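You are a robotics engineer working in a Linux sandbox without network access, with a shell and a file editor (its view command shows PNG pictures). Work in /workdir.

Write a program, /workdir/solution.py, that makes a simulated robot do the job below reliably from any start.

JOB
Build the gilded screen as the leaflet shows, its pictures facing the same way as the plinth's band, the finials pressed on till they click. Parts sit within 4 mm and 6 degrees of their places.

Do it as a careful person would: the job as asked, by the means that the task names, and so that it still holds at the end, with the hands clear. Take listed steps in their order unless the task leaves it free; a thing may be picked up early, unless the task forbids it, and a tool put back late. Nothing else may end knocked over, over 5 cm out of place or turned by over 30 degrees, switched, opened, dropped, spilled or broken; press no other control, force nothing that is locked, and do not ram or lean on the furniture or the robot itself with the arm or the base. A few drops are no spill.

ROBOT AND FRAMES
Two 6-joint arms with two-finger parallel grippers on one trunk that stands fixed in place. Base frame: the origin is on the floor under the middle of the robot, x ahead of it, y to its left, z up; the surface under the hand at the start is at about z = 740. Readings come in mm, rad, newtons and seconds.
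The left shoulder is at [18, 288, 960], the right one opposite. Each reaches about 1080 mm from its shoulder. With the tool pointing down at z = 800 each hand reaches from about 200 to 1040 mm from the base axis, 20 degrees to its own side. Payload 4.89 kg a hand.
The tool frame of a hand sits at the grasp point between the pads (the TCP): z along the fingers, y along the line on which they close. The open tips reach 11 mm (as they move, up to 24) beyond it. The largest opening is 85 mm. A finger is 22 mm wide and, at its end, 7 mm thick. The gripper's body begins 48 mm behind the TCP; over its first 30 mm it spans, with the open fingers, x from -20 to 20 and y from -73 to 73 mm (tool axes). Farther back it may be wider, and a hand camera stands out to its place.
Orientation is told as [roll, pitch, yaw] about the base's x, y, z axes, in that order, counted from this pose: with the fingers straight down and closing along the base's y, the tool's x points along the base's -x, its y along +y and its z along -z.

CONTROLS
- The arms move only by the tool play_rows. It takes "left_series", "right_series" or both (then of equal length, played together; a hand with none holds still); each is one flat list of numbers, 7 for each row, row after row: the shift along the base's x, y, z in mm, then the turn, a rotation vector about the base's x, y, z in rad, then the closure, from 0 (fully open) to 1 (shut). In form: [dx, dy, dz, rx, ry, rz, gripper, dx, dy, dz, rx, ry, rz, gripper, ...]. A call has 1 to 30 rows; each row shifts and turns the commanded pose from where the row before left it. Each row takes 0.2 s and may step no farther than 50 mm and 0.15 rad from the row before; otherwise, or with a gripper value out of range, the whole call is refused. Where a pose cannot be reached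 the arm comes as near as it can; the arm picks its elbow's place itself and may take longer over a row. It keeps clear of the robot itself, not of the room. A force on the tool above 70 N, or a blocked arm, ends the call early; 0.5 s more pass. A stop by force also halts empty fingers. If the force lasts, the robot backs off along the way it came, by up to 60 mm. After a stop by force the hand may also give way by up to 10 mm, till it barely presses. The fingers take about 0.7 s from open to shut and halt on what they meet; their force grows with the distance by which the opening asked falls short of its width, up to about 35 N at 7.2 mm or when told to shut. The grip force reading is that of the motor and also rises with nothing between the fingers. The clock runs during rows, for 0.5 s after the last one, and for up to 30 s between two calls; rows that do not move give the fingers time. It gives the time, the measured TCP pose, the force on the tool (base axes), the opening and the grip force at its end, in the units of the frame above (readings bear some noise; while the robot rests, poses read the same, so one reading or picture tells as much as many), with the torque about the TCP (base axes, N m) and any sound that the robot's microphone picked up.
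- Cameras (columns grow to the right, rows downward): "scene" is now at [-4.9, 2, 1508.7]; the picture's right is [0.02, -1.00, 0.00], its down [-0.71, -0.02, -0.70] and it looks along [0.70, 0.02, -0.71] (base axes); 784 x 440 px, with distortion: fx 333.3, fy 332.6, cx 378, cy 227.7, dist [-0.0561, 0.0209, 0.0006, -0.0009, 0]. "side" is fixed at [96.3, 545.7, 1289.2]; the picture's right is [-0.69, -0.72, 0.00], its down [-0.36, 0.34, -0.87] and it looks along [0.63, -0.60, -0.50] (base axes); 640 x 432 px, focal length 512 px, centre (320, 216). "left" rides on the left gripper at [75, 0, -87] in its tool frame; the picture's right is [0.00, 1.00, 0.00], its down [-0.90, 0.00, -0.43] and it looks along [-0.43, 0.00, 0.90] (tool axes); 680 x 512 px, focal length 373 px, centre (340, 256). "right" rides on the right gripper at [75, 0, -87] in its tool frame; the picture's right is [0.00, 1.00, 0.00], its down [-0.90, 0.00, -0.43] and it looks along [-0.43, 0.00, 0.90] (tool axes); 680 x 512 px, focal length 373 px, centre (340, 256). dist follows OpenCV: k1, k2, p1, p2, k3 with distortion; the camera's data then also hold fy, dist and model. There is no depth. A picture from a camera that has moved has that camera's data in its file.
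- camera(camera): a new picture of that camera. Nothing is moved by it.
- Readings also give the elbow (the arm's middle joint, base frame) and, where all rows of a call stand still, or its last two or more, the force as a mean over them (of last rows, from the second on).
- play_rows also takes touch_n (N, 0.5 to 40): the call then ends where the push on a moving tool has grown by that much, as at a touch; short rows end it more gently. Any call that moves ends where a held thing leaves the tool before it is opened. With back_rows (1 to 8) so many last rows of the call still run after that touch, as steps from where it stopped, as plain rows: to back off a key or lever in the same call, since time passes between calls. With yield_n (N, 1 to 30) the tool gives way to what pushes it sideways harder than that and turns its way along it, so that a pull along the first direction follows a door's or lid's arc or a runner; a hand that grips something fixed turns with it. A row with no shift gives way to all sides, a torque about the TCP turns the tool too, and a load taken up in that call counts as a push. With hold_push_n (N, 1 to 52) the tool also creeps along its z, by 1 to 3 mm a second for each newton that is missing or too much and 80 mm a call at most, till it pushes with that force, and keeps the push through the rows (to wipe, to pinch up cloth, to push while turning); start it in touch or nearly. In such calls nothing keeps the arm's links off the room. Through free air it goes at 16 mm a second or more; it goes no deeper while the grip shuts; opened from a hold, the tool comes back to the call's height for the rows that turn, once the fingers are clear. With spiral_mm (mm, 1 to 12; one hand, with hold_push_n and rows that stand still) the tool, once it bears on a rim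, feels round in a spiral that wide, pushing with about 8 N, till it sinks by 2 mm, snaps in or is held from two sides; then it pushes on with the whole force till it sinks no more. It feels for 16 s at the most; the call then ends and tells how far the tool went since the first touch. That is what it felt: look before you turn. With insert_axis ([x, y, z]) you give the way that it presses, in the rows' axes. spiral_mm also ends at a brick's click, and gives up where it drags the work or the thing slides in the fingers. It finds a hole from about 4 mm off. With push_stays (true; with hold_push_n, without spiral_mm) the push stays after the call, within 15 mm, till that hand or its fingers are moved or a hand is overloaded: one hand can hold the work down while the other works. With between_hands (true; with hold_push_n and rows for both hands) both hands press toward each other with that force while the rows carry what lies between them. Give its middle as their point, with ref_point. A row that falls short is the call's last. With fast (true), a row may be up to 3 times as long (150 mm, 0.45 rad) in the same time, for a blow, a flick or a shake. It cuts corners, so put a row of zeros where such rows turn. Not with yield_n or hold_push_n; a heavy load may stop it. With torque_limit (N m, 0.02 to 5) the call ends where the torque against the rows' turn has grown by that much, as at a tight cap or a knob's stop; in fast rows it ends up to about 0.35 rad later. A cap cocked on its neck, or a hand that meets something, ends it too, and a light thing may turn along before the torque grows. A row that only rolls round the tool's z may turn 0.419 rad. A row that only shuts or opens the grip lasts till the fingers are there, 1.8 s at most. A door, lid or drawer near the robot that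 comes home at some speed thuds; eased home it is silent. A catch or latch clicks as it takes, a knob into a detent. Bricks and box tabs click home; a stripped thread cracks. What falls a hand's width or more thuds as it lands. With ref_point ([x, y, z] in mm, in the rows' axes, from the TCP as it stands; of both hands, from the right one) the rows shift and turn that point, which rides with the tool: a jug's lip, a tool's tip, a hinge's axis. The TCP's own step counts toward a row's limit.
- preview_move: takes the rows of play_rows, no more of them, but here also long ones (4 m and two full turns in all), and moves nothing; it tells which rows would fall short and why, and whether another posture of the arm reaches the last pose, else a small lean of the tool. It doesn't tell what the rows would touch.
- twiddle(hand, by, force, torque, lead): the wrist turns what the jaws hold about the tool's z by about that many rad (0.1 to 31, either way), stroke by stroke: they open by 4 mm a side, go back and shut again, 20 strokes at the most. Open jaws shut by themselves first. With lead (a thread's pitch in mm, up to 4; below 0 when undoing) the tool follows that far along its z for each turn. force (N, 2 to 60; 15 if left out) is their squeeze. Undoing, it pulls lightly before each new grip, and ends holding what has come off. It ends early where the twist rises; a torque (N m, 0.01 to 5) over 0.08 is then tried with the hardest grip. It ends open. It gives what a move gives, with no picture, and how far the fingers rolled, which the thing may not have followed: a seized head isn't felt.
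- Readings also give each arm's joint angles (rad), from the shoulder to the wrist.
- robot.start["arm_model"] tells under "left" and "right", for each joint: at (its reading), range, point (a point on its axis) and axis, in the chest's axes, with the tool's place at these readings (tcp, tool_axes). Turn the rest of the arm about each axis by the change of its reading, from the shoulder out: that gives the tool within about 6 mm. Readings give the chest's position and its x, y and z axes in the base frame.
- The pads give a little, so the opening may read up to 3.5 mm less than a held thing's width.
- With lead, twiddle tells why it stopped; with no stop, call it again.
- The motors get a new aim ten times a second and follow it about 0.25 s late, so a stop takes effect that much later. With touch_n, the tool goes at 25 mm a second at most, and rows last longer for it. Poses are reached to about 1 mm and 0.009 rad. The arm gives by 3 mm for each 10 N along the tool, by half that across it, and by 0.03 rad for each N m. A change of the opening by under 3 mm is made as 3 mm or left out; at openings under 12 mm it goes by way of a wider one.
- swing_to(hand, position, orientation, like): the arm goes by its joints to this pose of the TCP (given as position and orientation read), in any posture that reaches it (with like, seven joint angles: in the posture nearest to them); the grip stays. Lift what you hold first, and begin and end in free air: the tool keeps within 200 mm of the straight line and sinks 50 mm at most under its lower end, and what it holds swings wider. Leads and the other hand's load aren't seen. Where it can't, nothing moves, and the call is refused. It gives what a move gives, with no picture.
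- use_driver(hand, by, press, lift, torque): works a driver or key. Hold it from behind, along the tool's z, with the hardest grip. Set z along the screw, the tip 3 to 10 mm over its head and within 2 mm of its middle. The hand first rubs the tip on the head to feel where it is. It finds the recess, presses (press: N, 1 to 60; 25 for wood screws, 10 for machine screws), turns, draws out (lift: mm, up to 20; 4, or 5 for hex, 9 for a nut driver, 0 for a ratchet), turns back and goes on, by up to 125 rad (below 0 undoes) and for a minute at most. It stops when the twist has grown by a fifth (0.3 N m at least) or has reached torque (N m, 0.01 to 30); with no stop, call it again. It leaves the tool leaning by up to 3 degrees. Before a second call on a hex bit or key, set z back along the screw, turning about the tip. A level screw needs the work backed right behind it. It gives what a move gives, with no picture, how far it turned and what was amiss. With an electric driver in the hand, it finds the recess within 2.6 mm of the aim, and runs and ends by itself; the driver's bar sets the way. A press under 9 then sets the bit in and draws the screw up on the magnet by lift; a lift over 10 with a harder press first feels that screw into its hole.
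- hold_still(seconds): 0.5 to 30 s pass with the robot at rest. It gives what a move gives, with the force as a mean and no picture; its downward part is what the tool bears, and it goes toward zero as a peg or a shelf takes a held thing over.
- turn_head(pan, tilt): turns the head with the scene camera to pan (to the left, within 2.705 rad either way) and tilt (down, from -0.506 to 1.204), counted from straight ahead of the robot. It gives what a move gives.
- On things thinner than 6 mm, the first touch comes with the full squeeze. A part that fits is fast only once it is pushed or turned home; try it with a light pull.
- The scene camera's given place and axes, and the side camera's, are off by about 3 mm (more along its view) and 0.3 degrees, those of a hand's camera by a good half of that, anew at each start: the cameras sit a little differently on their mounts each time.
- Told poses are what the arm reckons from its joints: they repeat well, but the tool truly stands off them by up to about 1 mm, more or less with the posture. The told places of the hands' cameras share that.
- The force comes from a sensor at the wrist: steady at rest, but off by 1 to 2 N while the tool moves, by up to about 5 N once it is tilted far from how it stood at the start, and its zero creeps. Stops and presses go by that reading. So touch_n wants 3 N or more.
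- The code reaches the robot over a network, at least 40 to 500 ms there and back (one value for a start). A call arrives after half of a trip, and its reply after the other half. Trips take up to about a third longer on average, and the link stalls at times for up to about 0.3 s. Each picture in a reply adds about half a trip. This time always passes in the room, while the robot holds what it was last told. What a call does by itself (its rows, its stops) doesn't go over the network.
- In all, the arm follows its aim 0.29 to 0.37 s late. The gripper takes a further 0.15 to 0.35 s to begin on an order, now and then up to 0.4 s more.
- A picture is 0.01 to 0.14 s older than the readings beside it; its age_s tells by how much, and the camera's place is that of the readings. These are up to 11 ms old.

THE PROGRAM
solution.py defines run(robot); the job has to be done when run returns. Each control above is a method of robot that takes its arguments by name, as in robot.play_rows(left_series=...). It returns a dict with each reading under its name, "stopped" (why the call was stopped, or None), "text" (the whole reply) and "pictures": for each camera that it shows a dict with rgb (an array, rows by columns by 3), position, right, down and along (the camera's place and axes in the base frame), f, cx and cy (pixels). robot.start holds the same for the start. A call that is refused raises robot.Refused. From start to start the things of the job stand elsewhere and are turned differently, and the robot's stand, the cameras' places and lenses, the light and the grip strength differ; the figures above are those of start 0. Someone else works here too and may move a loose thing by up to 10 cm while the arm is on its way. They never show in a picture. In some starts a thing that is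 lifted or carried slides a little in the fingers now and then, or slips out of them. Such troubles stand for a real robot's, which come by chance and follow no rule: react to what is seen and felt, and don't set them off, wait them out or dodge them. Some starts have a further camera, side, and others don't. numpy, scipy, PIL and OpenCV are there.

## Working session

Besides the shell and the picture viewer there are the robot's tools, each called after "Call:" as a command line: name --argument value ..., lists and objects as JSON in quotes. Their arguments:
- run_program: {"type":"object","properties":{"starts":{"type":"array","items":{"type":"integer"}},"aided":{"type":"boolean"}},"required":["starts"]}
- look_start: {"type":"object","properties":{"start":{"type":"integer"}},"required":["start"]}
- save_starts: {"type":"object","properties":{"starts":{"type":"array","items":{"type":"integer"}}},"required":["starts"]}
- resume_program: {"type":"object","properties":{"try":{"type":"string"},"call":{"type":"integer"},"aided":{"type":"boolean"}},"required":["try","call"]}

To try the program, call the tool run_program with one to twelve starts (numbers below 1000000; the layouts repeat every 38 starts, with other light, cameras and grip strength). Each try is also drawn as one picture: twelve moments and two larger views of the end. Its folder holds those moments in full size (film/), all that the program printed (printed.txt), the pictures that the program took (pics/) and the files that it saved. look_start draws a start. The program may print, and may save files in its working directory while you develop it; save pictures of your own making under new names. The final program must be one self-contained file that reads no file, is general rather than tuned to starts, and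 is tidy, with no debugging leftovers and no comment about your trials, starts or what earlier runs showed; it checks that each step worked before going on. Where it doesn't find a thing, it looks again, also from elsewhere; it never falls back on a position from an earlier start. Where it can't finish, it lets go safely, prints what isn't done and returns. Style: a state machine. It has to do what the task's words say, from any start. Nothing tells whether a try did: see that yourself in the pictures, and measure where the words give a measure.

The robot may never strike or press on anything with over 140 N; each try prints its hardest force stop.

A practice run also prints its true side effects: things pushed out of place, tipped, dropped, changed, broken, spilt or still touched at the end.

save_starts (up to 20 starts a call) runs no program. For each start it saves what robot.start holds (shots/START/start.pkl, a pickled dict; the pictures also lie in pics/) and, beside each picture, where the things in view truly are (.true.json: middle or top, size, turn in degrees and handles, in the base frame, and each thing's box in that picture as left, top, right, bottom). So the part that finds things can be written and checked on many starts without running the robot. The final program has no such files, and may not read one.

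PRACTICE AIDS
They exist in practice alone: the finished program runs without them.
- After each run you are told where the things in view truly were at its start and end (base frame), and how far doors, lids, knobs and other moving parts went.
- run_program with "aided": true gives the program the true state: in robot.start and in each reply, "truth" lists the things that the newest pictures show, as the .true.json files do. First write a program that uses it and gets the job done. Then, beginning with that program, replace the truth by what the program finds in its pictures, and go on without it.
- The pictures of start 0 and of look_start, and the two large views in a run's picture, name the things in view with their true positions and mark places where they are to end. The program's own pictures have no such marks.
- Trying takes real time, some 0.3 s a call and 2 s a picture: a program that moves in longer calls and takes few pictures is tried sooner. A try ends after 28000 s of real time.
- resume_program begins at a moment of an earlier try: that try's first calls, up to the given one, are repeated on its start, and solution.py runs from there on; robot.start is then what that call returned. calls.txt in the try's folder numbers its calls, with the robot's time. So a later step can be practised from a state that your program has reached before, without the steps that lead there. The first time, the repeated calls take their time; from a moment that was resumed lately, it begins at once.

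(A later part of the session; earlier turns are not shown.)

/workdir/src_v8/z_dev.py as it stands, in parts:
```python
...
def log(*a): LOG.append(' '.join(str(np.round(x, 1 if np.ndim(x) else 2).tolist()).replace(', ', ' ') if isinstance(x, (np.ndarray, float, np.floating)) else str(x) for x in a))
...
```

Call:
run_program --starts '[170,171,172,173,174,175,177,178,179,180,181,182]' --aided true

```text
start 170: the program ran to its end; ended at 1705 s after 710 calls; force stops 0; side effects: none; picture: runs/027_start170/film.png
truly, at the start (base frame, mm): grooved post middle [694.0, 365.0, 848.0], turned -90.0 degrees; grooved post middle [694.0, 310.0, 848.0], turned -90.0 degrees; grooved post middle [694.0, 255.0, 848.0], turned -90.0 degrees; grooved post middle [694.0, 200.0, 848.0], turned -90.0 degrees; short green panel middle [654.0, -340.0, 776.0], turned -90.0 degrees; gilded rail middle [627.0, 401.0, 760.0], turned -107.0 degrees; short green panel middle [599.0, -240.0, 776.0], turned -90.0 degrees; gilded rail middle [726.0, 429.0, 748.0], turned 173.0 degrees; short green panel middle [599.0, -340.0, 776.0], turned -90.0 degrees; gilded rail middle [597.0, 243.0, 760.0], turned 89.0 degrees; lily panel middle [709.0, -340.0, 792.0], turned -90.0 degrees; olive panel middle [654.0, -240.0, 792.0], turned -90.0 degrees; star panel middle [709.0, -240.0, 792.0], turned -90.0 degrees; top beam middle [507.0, 28.0, 761.0], turned -99.0 degrees; sun crest middle [539.0, -340.0, 789.0], turned -90.0 degrees; acorn finial middle [416.0, 167.0, 750.0], turned -146.0 degrees
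truly, at the end (base frame, mm): grooved post middle [613.0, 128.0, 852.0], turned -90.0 degrees; grooved post middle [614.0, 47.0, 852.0], turned -90.0 degrees; grooved post middle [613.0, -36.0, 852.0], turned -90.0 degrees; grooved post middle [614.0, -118.0, 852.0], turned -90.0 degrees; short green panel middle [614.0, -77.0, 802.0], turned -89.0 degrees; gilded rail middle [613.0, 6.0, 830.0], turned 90.0 degrees; short green panel middle [613.0, 6.0, 802.0], turned -90.0 degrees; gilded rail middle [613.0, 88.0, 830.0], turned -90.0 degrees; short green panel middle [614.0, 87.0, 802.0], turned -90.0 degrees; gilded rail middle [614.0, -76.0, 830.0], turned -89.0 degrees; lily panel middle [614.0, 88.0, 874.0], turned -90.0 degrees; olive panel middle [614.0, 6.0, 874.0], turned -90.0 degrees; star panel middle [614.0, -77.0, 874.0], turned -90.0 degrees; top beam middle [614.0, 5.0, 921.0], turned 90.0 degrees; sun crest middle [614.0, 5.0, 951.0], turned -91.0 degrees; acorn finial middle [613.0, 128.0, 948.0], turned -121.0 degrees
built 19 calls 710 t 1705 real 3262 cpu 421 MB 342 CAR:rail CAR:lily

start 171: the program ran to its end; ended at 2783 s after 1081 calls; force stops 0; side effects: none; picture: runs/027_start171/film.png
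truly, at the start (base frame, mm): grooved post middle [794.0, 415.0, 848.0], turned -90.0 degrees; grooved post middle [794.0, 360.0, 848.0], turned -90.0 degrees; grooved post middle [794.0, 305.0, 848.0], turned -90.0 degrees; grooved post middle [794.0, 250.0, 848.0], turned -90.0 degrees; short green panel middle [754.0, -290.0, 776.0], turned -90.0 degrees; gilded rail middle [758.0, 486.0, 748.0], turned 3.0 degrees; short green panel middle [699.0, -190.0, 776.0], turned -90.0 degrees; gilded rail middle [661.0, 275.0, 760.0], turned -130.0 degrees; short green panel middle [699.0, -290.0, 776.0], turned -90.0 degrees; gilded rail middle [892.0, 396.0, 748.0], turned -149.0 degrees; lily panel middle [809.0, -290.0, 792.0], turned -90.0 degrees; olive panel middle [754.0, -190.0, 792.0], turned -90.0 degrees; star panel middle [809.0, -190.0, 792.0], turned -90.0 degrees; top beam middle [586.0, 55.0, 761.0], turned -90.0 degrees; sun crest middle [639.0, -290.0, 789.0], turned -90.0 degrees; acorn finial middle [559.0, 418.0, 763.0], turned 18.0 degrees
truly, at the end (base frame, mm): grooved post middle [715.0, 180.0, 852.0], turned 90.0 degrees; grooved post middle [715.0, -66.0, 852.0], turned -90.0 degrees; grooved post middle [715.0, 98.0, 852.0], turned -90.0 degrees; grooved post middle [715.0, 16.0, 852.0], turned 90.0 degrees; short green panel middle [716.0, -24.0, 802.0], turned -90.0 degrees; gilded rail middle [715.0, 140.0, 830.0], turned -90.0 degrees; short green panel middle [716.0, 57.0, 802.0], turned -90.0 degrees; gilded rail middle [716.0, -24.0, 830.0], turned -90.0 degrees; short green panel middle [716.0, 140.0, 802.0], turned -90.0 degrees; gilded rail middle [716.0, 58.0, 830.0], turned -90.0 degrees; lily panel middle [716.0, 140.0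, 874.0], turned -90.0 degrees; olive panel middle [716.0, 58.0, 874.0], turned -90.0 degrees; star panel middle [716.0, -24.0, 874.0], turned -90.0 degrees; top beam middle [715.0, 57.0, 921.0], turned 90.0 degrees; sun crest middle [590.0, 14.0, 775.0], turned 0.0 degrees; acorn finial middle [715.0, 181.0, 948.0], turned 168.0 degrees
built 18 calls 1081 t 2781 real 5121 cpu 583 MB 332 GRA:post CAR:post GRA:beam CAR:cres PRO:cres

start 172: the program ran to its end; ended at 1967 s after 817 calls; force stops 0; side effects: none; picture: runs/027_start172/film.png
truly, at the start (base frame, mm): grooved post middle [744.0, 365.0, 848.0], turned -90.0 degrees; grooved post middle [744.0, 310.0, 848.0], turned -90.0 degrees; grooved post middle [744.0, 255.0, 848.0], turned -90.0 degrees; grooved post middle [744.0, 200.0, 848.0], turned -90.0 degrees; short green panel middle [704.0, -340.0, 776.0], turned -90.0 degrees; gilded rail middle [594.0, 203.0, 760.0], turned -28.0 degrees; short green panel middle [649.0, -240.0, 776.0], turned -90.0 degrees; gilded rail middle [817.0, 315.0, 749.0], turned -87.0 degrees; short green panel middle [649.0, -340.0, 776.0], turned -90.0 degrees; gilded rail middle [575.0, 389.0, 760.0], turned -95.0 degrees; lily panel middle [759.0, -340.0, 792.0], turned -90.0 degrees; olive panel middle [704.0, -240.0, 792.0], turned -90.0 degrees; star panel middle [759.0, -240.0, 792.0], turned -90.0 degrees; top beam middle [478.0, -92.0, 758.0], turned 79.0 degrees; sun crest middle [589.0, -340.0, 789.0], turned -90.0 degrees; acorn finial middle [474.0, 334.0, 750.0], turned -162.0 degrees
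truly, at the end (base frame, mm): grooved post middle [663.0, -118.0, 852.0], turned -90.0 degrees; grooved post middle [664.0, 128.0, 852.0], turned -90.0 degrees; grooved post middle [664.0, 46.0, 852.0], turned -90.0 degrees; grooved post middle [663.0, -36.0, 852.0], turned -90.0 degrees; short green panel middle [663.0, -77.0, 802.0], turned -90.0 degrees; gilded rail middle [664.0, -77.0, 830.0], turned 90.0 degrees; short green panel middle [663.0, 6.0, 802.0], turned -91.0 degrees; gilded rail middle [664.0, 87.0, 830.0], turned 90.0 degrees; short green panel middle [663.0, 87.0, 802.0], turned -90.0 degrees; gilded rail middle [664.0, 5.0, 830.0], turned 90.0 degrees; lily panel middle [663.0, 86.0, 874.0], turned -91.0 degrees; olive panel middle [663.0, 4.0, 874.0], turned -90.0 degrees; star panel middle [664.0, -77.0, 874.0], turned -90.0 degrees; top beam middle [663.0, 5.0, 921.0], turned 90.0 degrees; sun crest middle [663.0, 5.0, 951.0], turned -91.0 degrees; acorn finial middle [664.0, 46.0, 948.0], turned 97.0 degrees
built 19 calls 817 t 1967 real 3642 cpu 471 MB 327 CAR:rail CAR:fini

start 173: the program ran to its end; ended at 1934 s after 853 calls; force stops 0; side effects: none; picture: runs/027_start173/film.png
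truly, at the start (base frame, mm): grooved post middle [744.0, 415.0, 848.0], turned -90.0 degrees; grooved post middle [744.0, 360.0, 848.0], turned -90.0 degrees; grooved post middle [744.0, 305.0, 848.0], turned -90.0 degrees; grooved post middle [744.0, 250.0, 848.0], turned -90.0 degrees; short green panel middle [704.0, -290.0, 776.0], turned -90.0 degrees; gilded rail middle [831.0, 423.0, 748.0], turned -94.0 degrees; short green panel middle [649.0, -190.0, 776.0], turned -90.0 degrees; gilded rail middle [619.0, 359.0, 760.0], turned -67.0 degrees; short green panel middle [649.0, -290.0, 776.0], turned -90.0 degrees; gilded rail middle [598.0, 273.0, 760.0], turned 124.0 degrees; lily panel middle [759.0, -290.0, 792.0], turned -90.0 degrees; olive panel middle [704.0, -190.0, 792.0], turned -90.0 degrees; star panel middle [759.0, -190.0, 792.0], turned -90.0 degrees; top beam middle [537.0, 55.0, 761.0], turned -90.0 degrees; sun crest middle [589.0, -290.0, 789.0], turned -90.0 degrees; acorn finial middle [541.0, 443.0, 763.0], turned 22.0 degrees
truly, at the end (base frame, mm): grooved post middle [663.0, 96.0, 852.0], turned -90.0 degrees; grooved post middle [663.0, 14.0, 852.0], turned -90.0 degrees; grooved post middle [663.0, 178.0, 852.0], turned -91.0 degrees; grooved post middle [663.0, -68.0, 852.0], turned -91.0 degrees; short green panel middle [663.0, -27.0, 802.0], turned -91.0 degrees; gilded rail middle [663.0, 137.0, 830.0], turned 90.0 degrees; short green panel middle [663.0, 55.0, 802.0], turned -90.0 degrees; gilded rail middle [663.0, -28.0, 830.0], turned 90.0 degrees; short green panel middle [664.0, 138.0, 802.0], turned -91.0 degrees; gilded rail middle [663.0, 54.0, 830.0], turned 90.0 degrees; lily panel middle [663.0, 137.0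, 874.0], turned -90.0 degrees; olive panel middle [663.0, 55.0, 874.0], turned -90.0 degrees; star panel middle [664.0, -27.0, 874.0], turned -90.0 degrees; top beam middle [664.0, 54.0, 921.0], turned -90.0 degrees; sun crest middle [602.0, -144.0, 775.0], turned -89.0 degrees; acorn finial middle [663.0, 14.0, 948.0], turned -171.0 degrees
built 18 calls 853 t 1932 real 3467 cpu 435 MB 325 CAR:fini CAR:cres

start 174: the program ran to its end; ended at 2249 s after 852 calls; force stops 0; side effects: none; picture: runs/027_start174/film.png
truly, at the start (base frame, mm): grooved post middle [844.0, 315.0, 848.0], turned -90.0 degrees; grooved post middle [844.0, 260.0, 848.0], turned -90.0 degrees; grooved post middle [844.0, 205.0, 848.0], turned -90.0 degrees; grooved post middle [844.0, 150.0, 848.0], turned -90.0 degrees; short green panel middle [804.0, -390.0, 776.0], turned -90.0 degrees; gilded rail middle [940.0, 294.0, 748.0], turned -36.0 degrees; short green panel middle [749.0, -290.0, 776.0], turned -90.0 degrees; gilded rail middle [766.0, 162.0, 760.0], turned -111.0 degrees; short green panel middle [749.0, -390.0, 776.0], turned -90.0 degrees; gilded rail middle [749.0, 338.0, 760.0], turned 9.0 degrees; lily panel middle [859.0, -390.0, 792.0], turned -90.0 degrees; olive panel middle [804.0, -290.0, 792.0], turned -90.0 degrees; star panel middle [859.0, -290.0, 792.0], turned -90.0 degrees; top beam middle [637.0, -45.0, 761.0], turned -90.0 degrees; sun crest middle [689.0, -390.0, 789.0], turned -90.0 degrees; acorn finial middle [556.0, 117.0, 750.0], turned -131.0 degrees
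truly, at the end (base frame, mm): grooved post middle [765.0, -168.0, 852.0], turned -90.0 degrees; grooved post middle [764.0, 78.0, 852.0], turned -90.0 degrees; grooved post middle [764.0, -4.0, 852.0], turned 90.0 degrees; grooved post middle [764.0, -86.0, 852.0], turned 90.0 degrees; short green panel middle [765.0, -126.0, 802.0], turned -90.0 degrees; gilded rail middle [764.0, -126.0, 830.0], turned -90.0 degrees; short green panel middle [765.0, -45.0, 802.0], turned -90.0 degrees; gilded rail middle [764.0, 37.0, 830.0], turned -90.0 degrees; short green panel middle [764.0, 37.0, 802.0], turned -90.0 degrees; gilded rail middle [764.0, -46.0, 830.0], turned 90.0 degrees; lily panel middle [765.0, 37.0, 874.0], turned -90.0 degrees; olive panel middle [764.0, -44.0, 874.0], turned -90.0 degrees; star panel middle [764.0, -127.0, 874.0], turned -90.0 degrees; top beam middle [764.0, -45.0, 921.0], turned 90.0 degrees; sun crest middle [764.0, -45.0, 951.0], turned -89.0 degrees; acorn finial middle [764.0, -4.0, 948.0], turned 9.0 degrees
built 19 calls 852 t 2249 real 4101 cpu 558 MB 343 CAR:post CAR:rail GRA:fini

start 175: the program ran to its end; ended at 1608 s after 583 calls; force stops 0; side effects: none; picture: runs/027_start175/film.png
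truly, at the start (base frame, mm): grooved post middle [844.0, 265.0, 848.0], turned -90.0 degrees; grooved post middle [844.0, 210.0, 848.0], turned -90.0 degrees; grooved post middle [844.0, 155.0, 848.0], turned -90.0 degrees; grooved post middle [844.0, 100.0, 848.0], turned -90.0 degrees; short green panel middle [804.0, -440.0, 776.0], turned -90.0 degrees; gilded rail middle [887.0, 186.0, 760.0], turned 91.0 degrees; short green panel middle [749.0, -340.0, 776.0], turned -90.0 degrees; gilded rail middle [750.0, 158.0, 760.0], turned -177.0 degrees; short green panel middle [749.0, -440.0, 776.0], turned -90.0 degrees; gilded rail middle [910.0, 297.0, 756.0], turned -16.0 degrees; lily panel middle [859.0, -440.0, 792.0], turned -90.0 degrees; olive panel middle [804.0, -340.0, 792.0], turned -90.0 degrees; star panel middle [859.0, -340.0, 792.0], turned -90.0 degrees; top beam middle [637.0, -95.0, 761.0], turned -90.0 degrees; sun crest middle [689.0, -440.0, 789.0], turned -90.0 degrees; acorn finial middle [608.0, 285.0, 763.0], turned 47.0 degrees
truly, at the end (base frame, mm): grooved post middle [764.0, -136.0, 852.0], turned -90.0 degrees; grooved post middle [764.0, -54.0, 852.0], turned -91.0 degrees; grooved post middle [764.0, 28.0, 852.0], turned 90.0 degrees; grooved post middle [764.0, -218.0, 852.0], turned 91.0 degrees; short green panel middle [764.0, -96.0, 802.0], turned -90.0 degrees; gilded rail middle [887.0, 186.0, 760.0], turned 91.0 degrees; short green panel middle [713.0, -318.0, 756.0], turned -90.0 degrees; gilded rail middle [750.0, 158.0, 760.0], turned -177.0 degrees; short green panel middle [764.0, -13.0, 802.0], turned -91.0 degrees; gilded rail middle [910.0, 297.0, 756.0], turned -16.0 degrees; lily panel middle [859.0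, -440.0, 792.0], turned -90.0 degrees; olive panel middle [804.0, -340.0, 792.0], turned -90.0 degrees; star panel middle [859.0, -340.0, 792.0], turned -90.0 degrees; top beam middle [637.0, -95.0, 761.0], turned -90.0 degrees; sun crest middle [689.0, -440.0, 789.0], turned -90.0 degrees; acorn finial middle [612.0, 282.0, 762.0], turned -30.0 degrees
built 6 calls 583 t 1608 real 3328 cpu 649 MB 356 PRO:post CAR:gree

start 177: the program ran to its end; ended at 2136 s after 781 calls; force stops 0; side effects: none; picture: runs/027_start177/film.png
truly, at the start (base frame, mm): grooved post middle [744.0, 365.0, 848.0], turned -90.0 degrees; grooved post middle [744.0, 310.0, 848.0], turned -90.0 degrees; grooved post middle [744.0, 255.0, 848.0], turned -90.0 degrees; grooved post middle [744.0, 200.0, 848.0], turned -90.0 degrees; short green panel middle [704.0, -340.0, 776.0], turned -90.0 degrees; gilded rail middle [750.0, 433.0, 749.0], turned 168.0 degrees; short green panel middle [649.0, -240.0, 776.0], turned -90.0 degrees; gilded rail middle [582.0, 229.0, 760.0], turned 77.0 degrees; short green panel middle [649.0, -340.0, 776.0], turned -90.0 degrees; gilded rail middle [793.0, 271.0, 760.0], turned -81.0 degrees; lily panel middle [759.0, -340.0, 792.0], turned -90.0 degrees; olive panel middle [704.0, -240.0, 792.0], turned -90.0 degrees; star panel middle [759.0, -240.0, 792.0], turned -90.0 degrees; top beam middle [537.0, 5.0, 761.0], turned -90.0 degrees; sun crest middle [589.0, -340.0, 789.0], turned -90.0 degrees; acorn finial middle [498.0, 366.0, 763.0], turned -21.0 degrees
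truly, at the end (base frame, mm): grooved post middle [664.0, 129.0, 852.0], turned -90.0 degrees; grooved post middle [664.0, 46.0, 852.0], turned -90.0 degrees; grooved post middle [664.0, -118.0, 852.0], turned -90.0 degrees; grooved post middle [664.0, -35.0, 852.0], turned 90.0 degrees; short green panel middle [665.0, -78.0, 802.0], turned -90.0 degrees; gilded rail middle [665.0, -76.0, 830.0], turned -90.0 degrees; short green panel middle [664.0, 6.0, 802.0], turned -90.0 degrees; gilded rail middle [664.0, 5.0, 830.0], turned -90.0 degrees; short green panel middle [665.0, 87.0, 802.0], turned -90.0 degrees; gilded rail middle [665.0, 87.0, 830.0], turned 90.0 degrees; lily panel middle [664.0, 87.0, 874.0], turned -90.0 degrees; olive panel middle [665.0, 5.0, 874.0], turned -90.0 degrees; star panel middle [665.0, -78.0, 874.0], turned -90.0 degrees; top beam middle [664.0, 5.0, 921.0], turned 90.0 degrees; sun crest middle [664.0, 5.0, 951.0], turned -91.0 degrees; acorn finial middle [664.0, 129.0, 948.0], turned -155.0 degrees
built 19 calls 781 t 2136 real 4650 cpu 857 MB 349 CAR:post CAR:post CAR:rail

start 178: the program ran to its end; ended at 2067 s after 747 calls; force stops 0; side effects: none; picture: runs/027_start178/film.png
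truly, at the start (base frame, mm): grooved post middle [844.0, 265.0, 848.0], turned -90.0 degrees; grooved post middle [844.0, 210.0, 848.0], turned -90.0 degrees; grooved post middle [844.0, 155.0, 848.0], turned -90.0 degrees; grooved post middle [844.0, 100.0, 848.0], turned -90.0 degrees; short green panel middle [804.0, -440.0, 776.0], turned -90.0 degrees; gilded rail middle [776.0, 199.0, 760.0], turned 131.0 degrees; short green panel middle [749.0, -340.0, 776.0], turned -90.0 degrees; gilded rail middle [733.0, 118.0, 760.0], turned -68.0 degrees; short green panel middle [749.0, -440.0, 776.0], turned -90.0 degrees; gilded rail middle [888.0, 218.0, 760.0], turned 74.0 degrees; lily panel middle [859.0, -440.0, 792.0], turned -90.0 degrees; olive panel middle [804.0, -340.0, 792.0], turned -90.0 degrees; star panel middle [859.0, -340.0, 792.0], turned -90.0 degrees; top beam middle [637.0, -95.0, 761.0], turned -90.0 degrees; sun crest middle [689.0, -440.0, 789.0], turned -90.0 degrees; acorn finial middle [600.0, 165.0, 763.0], turned -29.0 degrees
truly, at the end (base frame, mm): grooved post middle [764.0, -218.0, 852.0], turned -90.0 degrees; grooved post middle [764.0, -136.0, 852.0], turned -90.0 degrees; grooved post middle [764.0, -54.0, 852.0], turned -89.0 degrees; grooved post middle [764.0, 28.0, 852.0], turned -90.0 degrees; short green panel middle [765.0, -178.0, 802.0], turned -90.0 degrees; gilded rail middle [764.0, -95.0, 830.0], turned 91.0 degrees; short green panel middle [764.0, -95.0, 802.0], turned -90.0 degrees; gilded rail middle [765.0, -176.0, 830.0], turned 90.0 degrees; short green panel middle [764.0, -14.0, 802.0], turned -90.0 degrees; gilded rail middle [764.0, -13.0, 830.0], turned -90.0 degrees; lily panel middle [763.0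, -13.0, 874.0], turned -90.0 degrees; olive panel middle [764.0, -95.0, 874.0], turned -90.0 degrees; star panel middle [764.0, -178.0, 874.0], turned -90.0 degrees; top beam middle [764.0, -95.0, 921.0], turned -90.0 degrees; sun crest middle [764.0, -95.0, 951.0], turned -91.0 degrees; acorn finial middle [764.0, -218.0, 948.0], turned -159.0 degrees
built 19 calls 747 t 2067 real 3792 cpu 452 MB 352 INS:oliv CAR:star

start 179: the program ran to its end; ended at 3164 s after 1169 calls; force stops 0; side effects: none; picture: runs/027_start179/film.png
truly, at the start (base frame, mm): grooved post middle [694.0, 315.0, 848.0], turned -90.0 degrees; grooved post middle [694.0, 260.0, 848.0], turned -90.0 degrees; grooved post middle [694.0, 205.0, 848.0], turned -90.0 degrees; grooved post middle [694.0, 150.0, 848.0], turned -90.0 degrees; short green panel middle [654.0, -390.0, 776.0], turned -90.0 degrees; gilded rail middle [626.0, 345.0, 760.0], turned 83.0 degrees; short green panel middle [599.0, -290.0, 776.0], turned -90.0 degrees; gilded rail middle [525.0, 112.0, 760.0], turned -84.0 degrees; short green panel middle [599.0, -390.0, 776.0], turned -90.0 degrees; gilded rail middle [783.0, 319.0, 748.0], turned -10.0 degrees; lily panel middle [709.0, -390.0, 792.0], turned -90.0 degrees; olive panel middle [654.0, -290.0, 792.0], turned -90.0 degrees; star panel middle [709.0, -290.0, 792.0], turned -90.0 degrees; top beam middle [487.0, -45.0, 761.0], turned -90.0 degrees; sun crest middle [539.0, -390.0, 789.0], turned -90.0 degrees; acorn finial middle [461.0, 147.0, 763.0], turned 177.0 degrees
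truly, at the end (base frame, mm): grooved post middle [614.0, -84.0, 852.0], turned -90.0 degrees; grooved post middle [614.0, -3.0, 852.0], turned -90.0 degrees; grooved post middle [614.0, 79.0, 852.0], turned -88.0 degrees; grooved post middle [614.0, -170.0, 852.0], turned -90.0 degrees; short green panel middle [615.0, -127.0, 802.0], turned -90.0 degrees; gilded rail middle [614.0, -127.0, 830.0], turned 90.0 degrees; short green panel middle [614.0, -43.0, 802.0], turned -90.0 degrees; gilded rail middle [614.0, -43.0, 830.0], turned 90.0 degrees; short green panel middle [614.0, 37.0, 802.0], turned -90.0 degrees; gilded rail middle [614.0, 38.0, 830.0], turned 90.0 degrees; lily panel middle [614.0, 38.0, 874.0], turned -90.0 degrees; olive panel middle [613.0, -43.0, 874.0], turned -90.0 degrees; star panel middle [614.0, -127.0, 872.0], turned 0.0 degrees; top beam middle [485.0, -161.0, 761.0], turned 90.0 degrees; sun crest middle [539.0, -390.0, 789.0], turned -90.0 degrees; acorn finial middle [459.0, 152.0, 762.0], turned 100.0 degrees
built 13 calls 1169 t 3164 real 5405 cpu 706 MB 343 CAR:star INS:star PRO:star PRO:star INS:star ALI:star CAR:beam INS:beam

start 180: the program ran to its end; ended at 1953 s after 739 calls; force stops 0; side effects: none; picture: runs/027_start180/film.png
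truly, at the start (base frame, mm): grooved post middle [694.0, 415.0, 848.0], turned -90.0 degrees; grooved post middle [694.0, 360.0, 848.0], turned -90.0 degrees; grooved post middle [694.0, 305.0, 848.0], turned -90.0 degrees; grooved post middle [694.0, 250.0, 848.0], turned -90.0 degrees; short green panel middle [654.0, -290.0, 776.0], turned -90.0 degrees; gilded rail middle [525.0, 461.0, 758.0], turned 86.0 degrees; short green panel middle [599.0, -190.0, 776.0], turned -90.0 degrees; gilded rail middle [766.0, 371.0, 748.0], turned 81.0 degrees; short green panel middle [599.0, -290.0, 776.0], turned -90.0 degrees; gilded rail middle [535.0, 330.0, 760.0], turned -81.0 degrees; lily panel middle [709.0, -290.0, 792.0], turned -90.0 degrees; olive panel middle [654.0, -190.0, 792.0], turned -90.0 degrees; star panel middle [709.0, -190.0, 792.0], turned -90.0 degrees; top beam middle [470.0, 11.0, 761.0], turned 78.0 degrees; sun crest middle [539.0, -290.0, 789.0], turned -90.0 degrees; acorn finial middle [477.0, 368.0, 763.0], turned 93.0 degrees
truly, at the end (base frame, mm): grooved post middle [614.0, 96.0, 852.0], turned -90.0 degrees; grooved post middle [615.0, 14.0, 852.0], turned -89.0 degrees; grooved post middle [614.0, 178.0, 852.0], turned -90.0 degrees; grooved post middle [615.0, -68.0, 852.0], turned -90.0 degrees; short green panel middle [615.0, -26.0, 802.0], turned -89.0 degrees; gilded rail middle [614.0, 55.0, 830.0], turned -89.0 degrees; short green panel middle [614.0, 56.0, 802.0], turned -90.0 degrees; gilded rail middle [615.0, 137.0, 830.0], turned -90.0 degrees; short green panel middle [614.0, 138.0, 802.0], turned -90.0 degrees; gilded rail middle [614.0, -27.0, 830.0], turned 90.0 degrees; lily panel middle [614.0, 138.0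, 874.0], turned -90.0 degrees; olive panel middle [614.0, 56.0, 874.0], turned -89.0 degrees; star panel middle [615.0, -26.0, 874.0], turned -90.0 degrees; top beam middle [614.0, 55.0, 921.0], turned 90.0 degrees; sun crest middle [614.0, 56.0, 951.0], turned -90.0 degrees; acorn finial middle [615.0, -69.0, 948.0], turned 154.0 degrees
built 19 calls 739 t 1953 real 3776 cpu 515 MB 352 GRA:rail CAR:beam CAR:fini

start 181: the program ran to its end; ended at 2180 s after 866 calls; force stops 0; side effects: none; picture: runs/027_start181/film.png
truly, at the start (base frame, mm): grooved post middle [794.0, 315.0, 848.0], turned -90.0 degrees; grooved post middle [794.0, 260.0, 848.0], turned -90.0 degrees; grooved post middle [794.0, 205.0, 848.0], turned -90.0 degrees; grooved post middle [794.0, 150.0, 848.0], turned -90.0 degrees; short green panel middle [754.0, -390.0, 776.0], turned -90.0 degrees; gilded rail middle [732.0, 379.0, 748.0], turned 180.0 degrees; short green panel middle [699.0, -290.0, 776.0], turned -90.0 degrees; gilded rail middle [655.0, 208.0, 760.0], turned 175.0 degrees; short green panel middle [699.0, -390.0, 776.0], turned -90.0 degrees; gilded rail middle [840.0, 272.0, 760.0], turned 103.0 degrees; lily panel middle [809.0, -390.0, 792.0], turned -90.0 degrees; olive panel middle [754.0, -290.0, 792.0], turned -90.0 degrees; star panel middle [809.0, -290.0, 792.0], turned -90.0 degrees; top beam middle [547.0, 53.0, 761.0], turned -109.0 degrees; sun crest middle [639.0, -390.0, 789.0], turned -90.0 degrees; acorn finial middle [594.0, 339.0, 762.0], turned -98.0 degrees
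truly, at the end (base frame, mm): grooved post middle [715.0, 78.0, 852.0], turned -90.0 degrees; grooved post middle [715.0, -4.0, 852.0], turned -91.0 degrees; grooved post middle [715.0, -86.0, 852.0], turned -90.0 degrees; grooved post middle [714.0, -168.0, 852.0], turned 89.0 degrees; short green panel middle [714.0, -128.0, 802.0], turned -90.0 degrees; gilded rail middle [715.0, 38.0, 830.0], turned -90.0 degrees; short green panel middle [715.0, -45.0, 802.0], turned -90.0 degrees; gilded rail middle [715.0, -128.0, 830.0], turned 90.0 degrees; short green panel middle [715.0, 38.0, 802.0], turned -90.0 degrees; gilded rail middle [715.0, -44.0, 830.0], turned -90.0 degrees; lily panel middle [715.0, 37.0, 874.0], turned -90.0 degrees; olive panel middle [715.0, -45.0, 874.0], turned -90.0 degrees; star panel middle [714.0, -127.0, 874.0], turned -90.0 degrees; top beam middle [715.0, -45.0, 921.0], turned -90.0 degrees; sun crest middle [715.0, -44.0, 951.0], turned -90.0 degrees; acorn finial middle [714.0, -168.0, 948.0], turned -153.0 degrees
built 19 calls 866 t 2180 real 4810 cpu 807 MB 346 PRO:post CAR:rail CAR:oliv

start 182: the program ran to its end; ended at 1224 s after 478 calls; force stops 0; side effects: none; picture: runs/027_start182/film.png
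truly, at the start (base frame, mm): grooved post middle [744.0, 415.0, 848.0], turned -90.0 degrees; grooved post middle [744.0, 360.0, 848.0], turned -90.0 degrees; grooved post middle [744.0, 305.0, 848.0], turned -90.0 degrees; grooved post middle [744.0, 250.0, 848.0], turned -90.0 degrees; short green panel middle [704.0, -290.0, 776.0], turned -90.0 degrees; gilded rail middle [563.0, 279.0, 760.0], turned -110.0 degrees; short green panel middle [649.0, -190.0, 776.0], turned -90.0 degrees; gilded rail middle [626.0, 313.0, 760.0], turned 47.0 degrees; short green panel middle [649.0, -290.0, 776.0], turned -90.0 degrees; gilded rail middle [591.0, 432.0, 760.0], turned -58.0 degrees; lily panel middle [759.0, -290.0, 792.0], turned -90.0 degrees; olive panel middle [704.0, -190.0, 792.0], turned -90.0 degrees; star panel middle [759.0, -190.0, 792.0], turned -90.0 degrees; top beam middle [523.0, -32.0, 761.0], turned 102.0 degrees; sun crest middle [589.0, -290.0, 789.0], turned -90.0 degrees; acorn finial middle [468.0, 432.0, 750.0], turned -164.0 degrees
truly, at the end (base frame, mm): grooved post middle [664.0, -68.0, 852.0], turned -90.0 degrees; grooved post middle [664.0, 14.0, 852.0], turned 90.0 degrees; grooved post middle [664.0, 96.0, 852.0], turned -90.0 degrees; grooved post middle [735.0, 118.0, 763.0], turned 174.0 degrees; short green panel middle [704.0, -290.0, 776.0], turned -90.0 degrees; gilded rail middle [563.0, 279.0, 760.0], turned -110.0 degrees; short green panel middle [649.0, -190.0, 776.0], turned -90.0 degrees; gilded rail middle [626.0, 313.0, 760.0], turned 47.0 degrees; short green panel middle [649.0, -290.0, 776.0], turned -90.0 degrees; gilded rail middle [591.0, 432.0, 760.0], turned -58.0 degrees; lily panel middle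 [759.0, -290.0, 792.0], turned -90.0 degrees; olive panel middle [704.0, -190.0, 792.0], turned -90.0 degrees; star panel middle [759.0, -190.0, 792.0], turned -90.0 degrees; top beam middle [523.0, -32.0, 761.0], turned 102.0 degrees; sun crest middle [589.0, -290.0, 789.0], turned -90.0 degrees; acorn finial middle [468.0, 432.0, 750.0], turned -164.0 degrees
built 3 calls 478 t 1221 real 2332 cpu 337 MB 352 PRO:post CAR:post
```

```bash
cd /workdir && cat > t82.py <<'EOF'
import glob,re,sys,collections
D=collections.defaultdict(list)
for f in sorted(glob.glob(f'runs/{sys.argv[1]}*/log.txt')):
    L=open(f).read().split('\n'); st=None; kind=None
    for i,l in enumerate(L+['END call']):
        m=re.match(r'  plan (.*?) -?\d',l)
        if m: kind=m[1]
        if re.match(r'[A-Z_]+ call',l):
            if st=='PROBE': D[kind.split()[-1],bias is not None].append((f[14:17] if bias or n>1 else '',bias,n,l.split()[0]))
            st=l.split()[0]; n=0; bias=None
        if 'BIAS' in l: bias=l[l.index('['):].replace('.0','').replace(' 0]',']')
        if st=='PROBE' and "-10.0] {'touch_n': 5}" in l: n+=1
for k in sorted(D):
    v=D[k]; print(k,len(v),'first try',sum(x[2]==1 for x in v),[f'{a}{b or ""}:{n}'+('' if s=='INSERT' else '!') for a,b,n,s in v if n>1 or s!='INSERT'])
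EOF
python t82.py 027
```

```text
('beam', False) 6 first try 6 []
('beam', True) 4 first try 0 ['171[3 0]:8', '172[-3 -1]:5', '173[-3 -1]:3', '178[2 -1]:4']
('crest', False) 3 first try 3 []
('crest', True) 5 first try 3 ['171[3 -1]:15!', '181[3 1]:4']
('finial', False) 24 first try 24 []
('finial', True) 12 first try 5 ['171[-3 0]:3', '172[3 -1]:2', '173[3 -1]:2', '174[-3 0]:5', '174[-3 -1]:3', '177[-3 1]:5', '180[-2 0]:3']
('panel', False) 37 first try 33 ['179:15!', '179:15!', '179:2', '179:11']
('panel', True) 30 first try 29 ['179[-3 0]:3']
('post', False) 27 first try 27 []
('post', True) 23 first try 3 ['170[-3 0]:3', '171[3 1]:4', '171[3 0]:4', '171[-3 1]:5', '172[-2 -1]:3', '172[3 -1]:4', '173[3 0]:2', '174[-3 0]:5', '174[-3 -1]:5', '174[3 -1]:4', '175[3 -1]:15!', '178[2 -1]:4', '178[-3 0]:5', '179[3 0]:4', '180[3 0]:2', '180[3 1]:4', '181[3 0]:15!', '181[2 0]:2', '182[-3 1]:15!', '182[-3 0]:5']
('rail', False) 20 first try 20 []
('rail', True) 10 first try 10 []
```

```bash
cd /workdir && for s in 171:crest 173:crest 175:green 182:post; do echo "=== $s"; grep -v "^   #\|  paint\|PRINT While" runs/027_start${s%:*}/log.txt | grep -A42 "DROP ${s#*:}" | tail -43 | cut -c1-175; done
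```

```text
=== 171:crest
  DROP crest [-67.9 -275.4 114.8]
  TROUBLE the crest slipped out of the right hand
RECOVER call 798 t 2179.9 real 4065
  PRINT Looking for the crest again.
SEARCH call 800 t 2186.0 real 4071
  search crest False [] 0s
  search crest False [] 0s
  search crest True [] 0s
SURVEY call 813 t 2220.0 real 4114
  search crest False [([-68.0, -301.0, 0.0], 0.57)] 1s
CHOOSE call 856 t 2301.8 real 4222
  plan crest 0.0 cost 1.43 sink 0 from [-67.9 -300.8 0.3] [('right', 8, 30, [0.0, 0.0, 55.6], [0.0, 0.0, -1.0])]
APPROACH call 856 t 2301.8 real 4222
  follow crest True q 0.71 [0.9 1.1 -0.8 2.0 0.1 0.6]
  follow crest True q 0.71 [-0.1 -0.1 -0.4 0.1 0.1 -0.1]
GRASP call 861 t 2317.9 real 4239
CARRY call 865 t 2327.9 real 4256
ALIGN call 869 t 2340.2 real 4276
  measure 2 q 0.42 off [-30.9 0.3 25.1 0.4 0.7 0.1] moved [0.3 0.1 0.8 0.5 0.6 0.3] anchor [0.4 -0.2] jig [715.5 54.5 781.8 0.1] 2s
  lock True [-0.7 -3.7 0.2]
  lock False [0.0 0.0 0.0]
  measure 2 q 0.5 off [0.6 -2.6 16.4 0.2 -1.2 1.0] moved [0.8 -2.2 -0.5 0.3 -1.5 0.9] anchor [0.3 0.2] jig [715.6 54.4 781.8 0.1] 1s
  lock True [-1.0 -5.1 0.3]
  lock False [0.0 0.0 0.0]
  measure 2 q 0.48 off [0.7 -2.2 16.7 0.6 -0.2 0.1] moved [0.5 -2.0 0.4 0.4 0.1 0.1] anchor [-0.0 -0.1] jig [715.9 54.6 781.8 0.1] 1s
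PROBE call 884 t 2361.8 real 4357
  BIAS crest [3.0 -1.0 0.0]
  TROUBLE the crest did not go in
RECOVER call 929 t 2439.4 real 4663
SET_DOWN call 930 t 2440.9 real 4668
  PRINT Looking for the crest again.
SEARCH call 936 t 2462.8 real 4721
  search crest False [] 0s
  search crest False [] 0s
  search crest True [] 0s
CHOOSE call 948 t 2501.2 real 4764
SURVEY call 948 t 2501.2 real 4764
  search crest False [] 1s
  search crest False [] 0s
  search crest True [] 1s
CHOOSE call 991 t 2586.5 real 4874
SURVEY call 991 t 2586.5 real 4874
  search crest False [] 1s
=== 173:crest
  DROP crest [-60.0 -229.9 128.1]
  TROUBLE the crest slipped out of the right hand
RECOVER call 662 t 1578.6 real 2967
  PRINT Looking for the crest again.
SEARCH call 664 t 1584.3 real 2972
  search crest False [] 1s
  search crest False [] 0s
  search crest True [] 0s
SURVEY call 677 t 1616.9 real 3013
  search crest False [] 1s
  search crest False [] 1s
  search crest True [] 2s
SURVEY call 720 t 1685.2 real 3113
  search crest False [] 1s
  search crest False [] 1s
  search crest True [] 1s
CHOOSE call 763 t 1765.0 real 3238
SURVEY call 763 t 1765.0 real 3238
  search crest False [] 0s
  search crest False [] 0s
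  search crest True [] 1s
CHOOSE call 807 t 1844.1 real 3355
SURVEY call 807 t 1844.1 real 3355
  search crest False [] 1s
  search crest False [] 0s
  search crest True [] 2s
CHOOSE call 853 t 1932.5 real 3467
FINISH call 853 t 1932.5 real 3467
  PRINT Not done: crest.
=== 175:green
  DROP green panel [-74.0 -223.1 106.8]
  TROUBLE the green panel slipped out of the right hand
RECOVER call 307 t 652.0 real 1357
  PRINT Looking for the green panel again.
SEARCH call 309 t 657.6 real 1362
  follow green panel True q 0.7 [-0.1 -0.1 0.6 0.0 -0.0 -0.2]
  follow lily panel True q 0.42 [-3.8 -0.4 0.8 0.2 3.2 0.1]
  follow star panel True q 0.53 [-0.2 -0.2 0.3 0.0 -0.0 -0.6]
  follow olive panel True q 0.57 [0.3 -0.3 0.4 -0.0 -0.0 -0.3]
  follow crest True q 0.62 [0.4 -0.4 -0.3 0.0 -0.0 -0.8]
  follow beam True q 0.78 [0.0 0.9 0.2 0.0 -0.0 -0.0]
  search green panel False [([40.0, -346.0, -6.0], 0.7), ([-52.0, -232.0, -1.0], 0.45)] 0s
CHOOSE call 321 t 685.9 real 1404
  plan green panel 0.0 cost 3.94 sink 34 from [-52.0 -231.7 -1.0] [('right', 8, 30, [0.0, 0.0, 51.1], [0.0, 0.0, -1.0])]
APPROACH call 321 t 685.9 real 1419
  follow green panel False q 0.54 [0.0 0.0 0.0 0.0 -0.0 -0.0]
  PRINT Looking for the green panel again.
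SEARCH call 324 t 705.1 real 1445
  follow green panel True q 0.67 [0.4 -0.2 -1.0 0.0 0.0 0.4]
  follow lily panel True q 0.47 [-0.0 0.3 -1.5 0.0 -0.0 0.8]
  follow star panel True q 0.55 [0.0 0.3 -0.3 -0.0 -0.0 -0.4]
  follow olive panel True q 0.57 [0.1 -0.3 0.0 0.0 0.0 -0.1]
  follow crest True q 0.65 [-0.2 0.2 0.2 -0.0 0.0 -0.6]
  follow beam True q 0.69 [0.1 -0.2 0.3 0.0 0.0 0.0]
  search green panel False [([40.0, -346.0, -7.0], 0.67), ([-49.0, -234.0, -2.0], 0.42)] 0s
CHOOSE call 336 t 737.3 real 1501
  plan green panel 0.0 cost 5.32 sink 34 from [-48.6 -233.5 -1.6] [('right', 8, 30, [0.0, 0.0, 51.1], [0.0, 0.0, -1.0])]
APPROACH call 336 t 737.3 real 1548
  follow green panel False q 0.54 [0.0 -0.0 0.0 0.0 0.0 0.0]
  PRINT Looking for the green panel again.
SEARCH call 338 t 757.0 real 1574
  follow green panel True q 0.66 [0.1 0.1 -0.2 0.0 0.0 -0.1]
  follow lily panel True q 0.44 [0.2 -0.1 1.2 0.0 0.0 -0.7]
  follow star panel True q 0.57 [-0.0 -0.1 0.1 -0.0 0.0 -0.2]
  follow olive panel True q 0.58 [-0.1 0.0 0.0 -0.0 -0.0 0.1]
  follow crest True q 0.65 [-0.0 -0.1 0.0 0.0 0.0 -0.1]
  follow beam True q 0.67 [-0.0 -0.2 -0.3 0.0 -0.0 -0.0]
  search green panel False [([40.0, -346.0, -7.0], 0.66), ([-47.0, -217.0, -4.0], 0.41)] 0s
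CHOOSE call 348 t 787.6 real 1635
  plan green panel 0.0 cost 5.28 sink 34 from [40.0 -345.7 -6.7] [('right', 8, 30, [0.0, 0.0, 51.1], [0.0, 0.0, -1.0])]
APPROACH call 348 t 787.6 real 1685
  follow green panel True q 0.64 [-0.1 0.5 1.1 0.0 -0.0 -0.1]
  follow green panel True q 0.64 [0.1 0.0 0.3 -0.0 0.0 -0.2]
=== 182:post
  DROP post [72.6 171.8 99.0]
  TROUBLE the post slipped out of the left hand
RECOVER call 185 t 456.1 real 892
  PRINT Looking for the post again.
SEARCH call 187 t 462.9 real 899
  follow rail True q 0.68 [1.2 2.3 1.0 -0.0 0.0 0.0]
  follow rail True q 0.42 [-1.9 -1.3 -0.2 -0.0 0.0 -0.4]
  follow rail True q 0.59 [2.4 -1.1 -1.7 -0.1 -0.0 -1.0]
  follow finial True q 0.72 [1.5 -3.0 -2.7 3.1 0.0 -0.3]
  follow finial False q 0.2 [0.0 0.0 0.0 0.0 -0.0 0.0]
  search post False [([80.0, 252.0, 61.0], 0.56), ([81.0, 307.0, 61.0], 0.48)] 1s
  search finial False [([-194.0, 375.0, -35.0], 0.7), ([-144.0, 295.0, -23.0], 0.72), ([-103.0, 108.0, -22.0], 0.71)] 0s
  search post False [([80.0, 252.0, 61.0], 0.56), ([81.0, 307.0, 61.0], 0.48)] 0s
  search finial False [([-194.0, 375.0, -35.0], 0.7), ([-144.0, 295.0, -23.0], 0.72), ([-103.0, 108.0, -22.0], 0.71)] 1s
  search post True [([80.0, 252.0, 61.0], 0.56), ([81.0, 307.0, 61.0], 0.48), ([71.0, 69.0, -22.0], 0.63)] 2s
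  search finial  [([-194.0, 375.0, -35.0], 0.7), ([-144.0, 295.0, -23.0], 0.72), ([-103.0, 108.0, -22.0], 0.71)] 0s
SURVEY call 203 t 505.2 real 958
  follow post True q 0.56 [0.3 0.2 -0.3 0.0 -0.0 1.3]
  follow green panel True q 0.63 [0.4 -0.5 -0.5 -0.0 -0.0 -0.2]
  follow green panel True q 0.59 [0.4 0.5 -0.2 0.0 -0.0 -0.2]
  follow green panel True q 0.58 [0.2 0.4 0.1 0.0 0.0 -0.2]
  follow star panel True q 0.45 [0.9 -0.1 -0.2 -0.0 0.0 -1.1]
  follow olive panel True q 0.55 [0.1 -0.8 -0.7 -0.0 -0.0 0.2]
  follow crest True q 0.71 [1.1 2.5 0.7 -0.0 -0.0 -0.6]
  follow beam True q 0.72 [-0.4 -0.4 0.1 0.0 -0.0 -0.0]
  follow rail True q 0.5 [-1.1 -1.8 0.9 0.0 -0.0 -0.2]
  follow rail True q 0.59 [2.7 1.1 -0.6 -0.0 -0.0 0.3]
  follow rail True q 0.41 [-4.5 2.4 3.7 3.0 15.8 0.5]
  follow finial True q 0.71 [-1.9 -0.4 0.9 0.6 0.0 -0.1]
  follow finial True q 0.62 [-1.8 -1.2 2.4 -0.6 -0.0 0.1]
  follow finial True q 0.73 [0.8 -5.3 -0.1 1.9 0.0 -0.2]
  follow lily panel True q 0.51 [7.9 0.3 0.3 -0.2 -6.2 -0.9]
  follow post True q 0.66 [1.3 3.4 -1.0 -0.0 -0.3 -0.2]
  search finial False [([-196.0, 374.0, -33.0], 0.71), ([-143.0, 294.0, -21.0], 0.62), ([-98.0, 109.0, -22.0], 0.73), ([146.0, -95.0, -32.0], 0.58)] 4s
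CHOOSE call 244 t 596.0 real 1088
  plan post -41.0 cost 1.86 sink 0 from [78.9 306.7 61.1] [('left', 22, 44, [0.0, 0.0, 130.9], [0.0, 0.0, -1.0])]
APPROACH call 244 t 596.0 real 1091
  follow post True q 0.72 [0.7 1.5 -1.0 -0.0 0.0 0.4]
  follow post True q 0.6 [-2.2 0.2 0.4 0.0 0.0 0.0]
GRASP call 251 t 629.2 real 1123
CARRY call 255 t 640.5 real 1138
ALIGN call 258 t 654.6 real 1163
  measure 2 q 0.61 off [-1.7 -0.0 31.7 -0.0 0.1 -0.0] moved [1.9 -0.2 0.0 -0.1 -0.4 0.2] anchor [0.0 0.0] jig [663.4 52.7 782.6 -0.0] 1s
```

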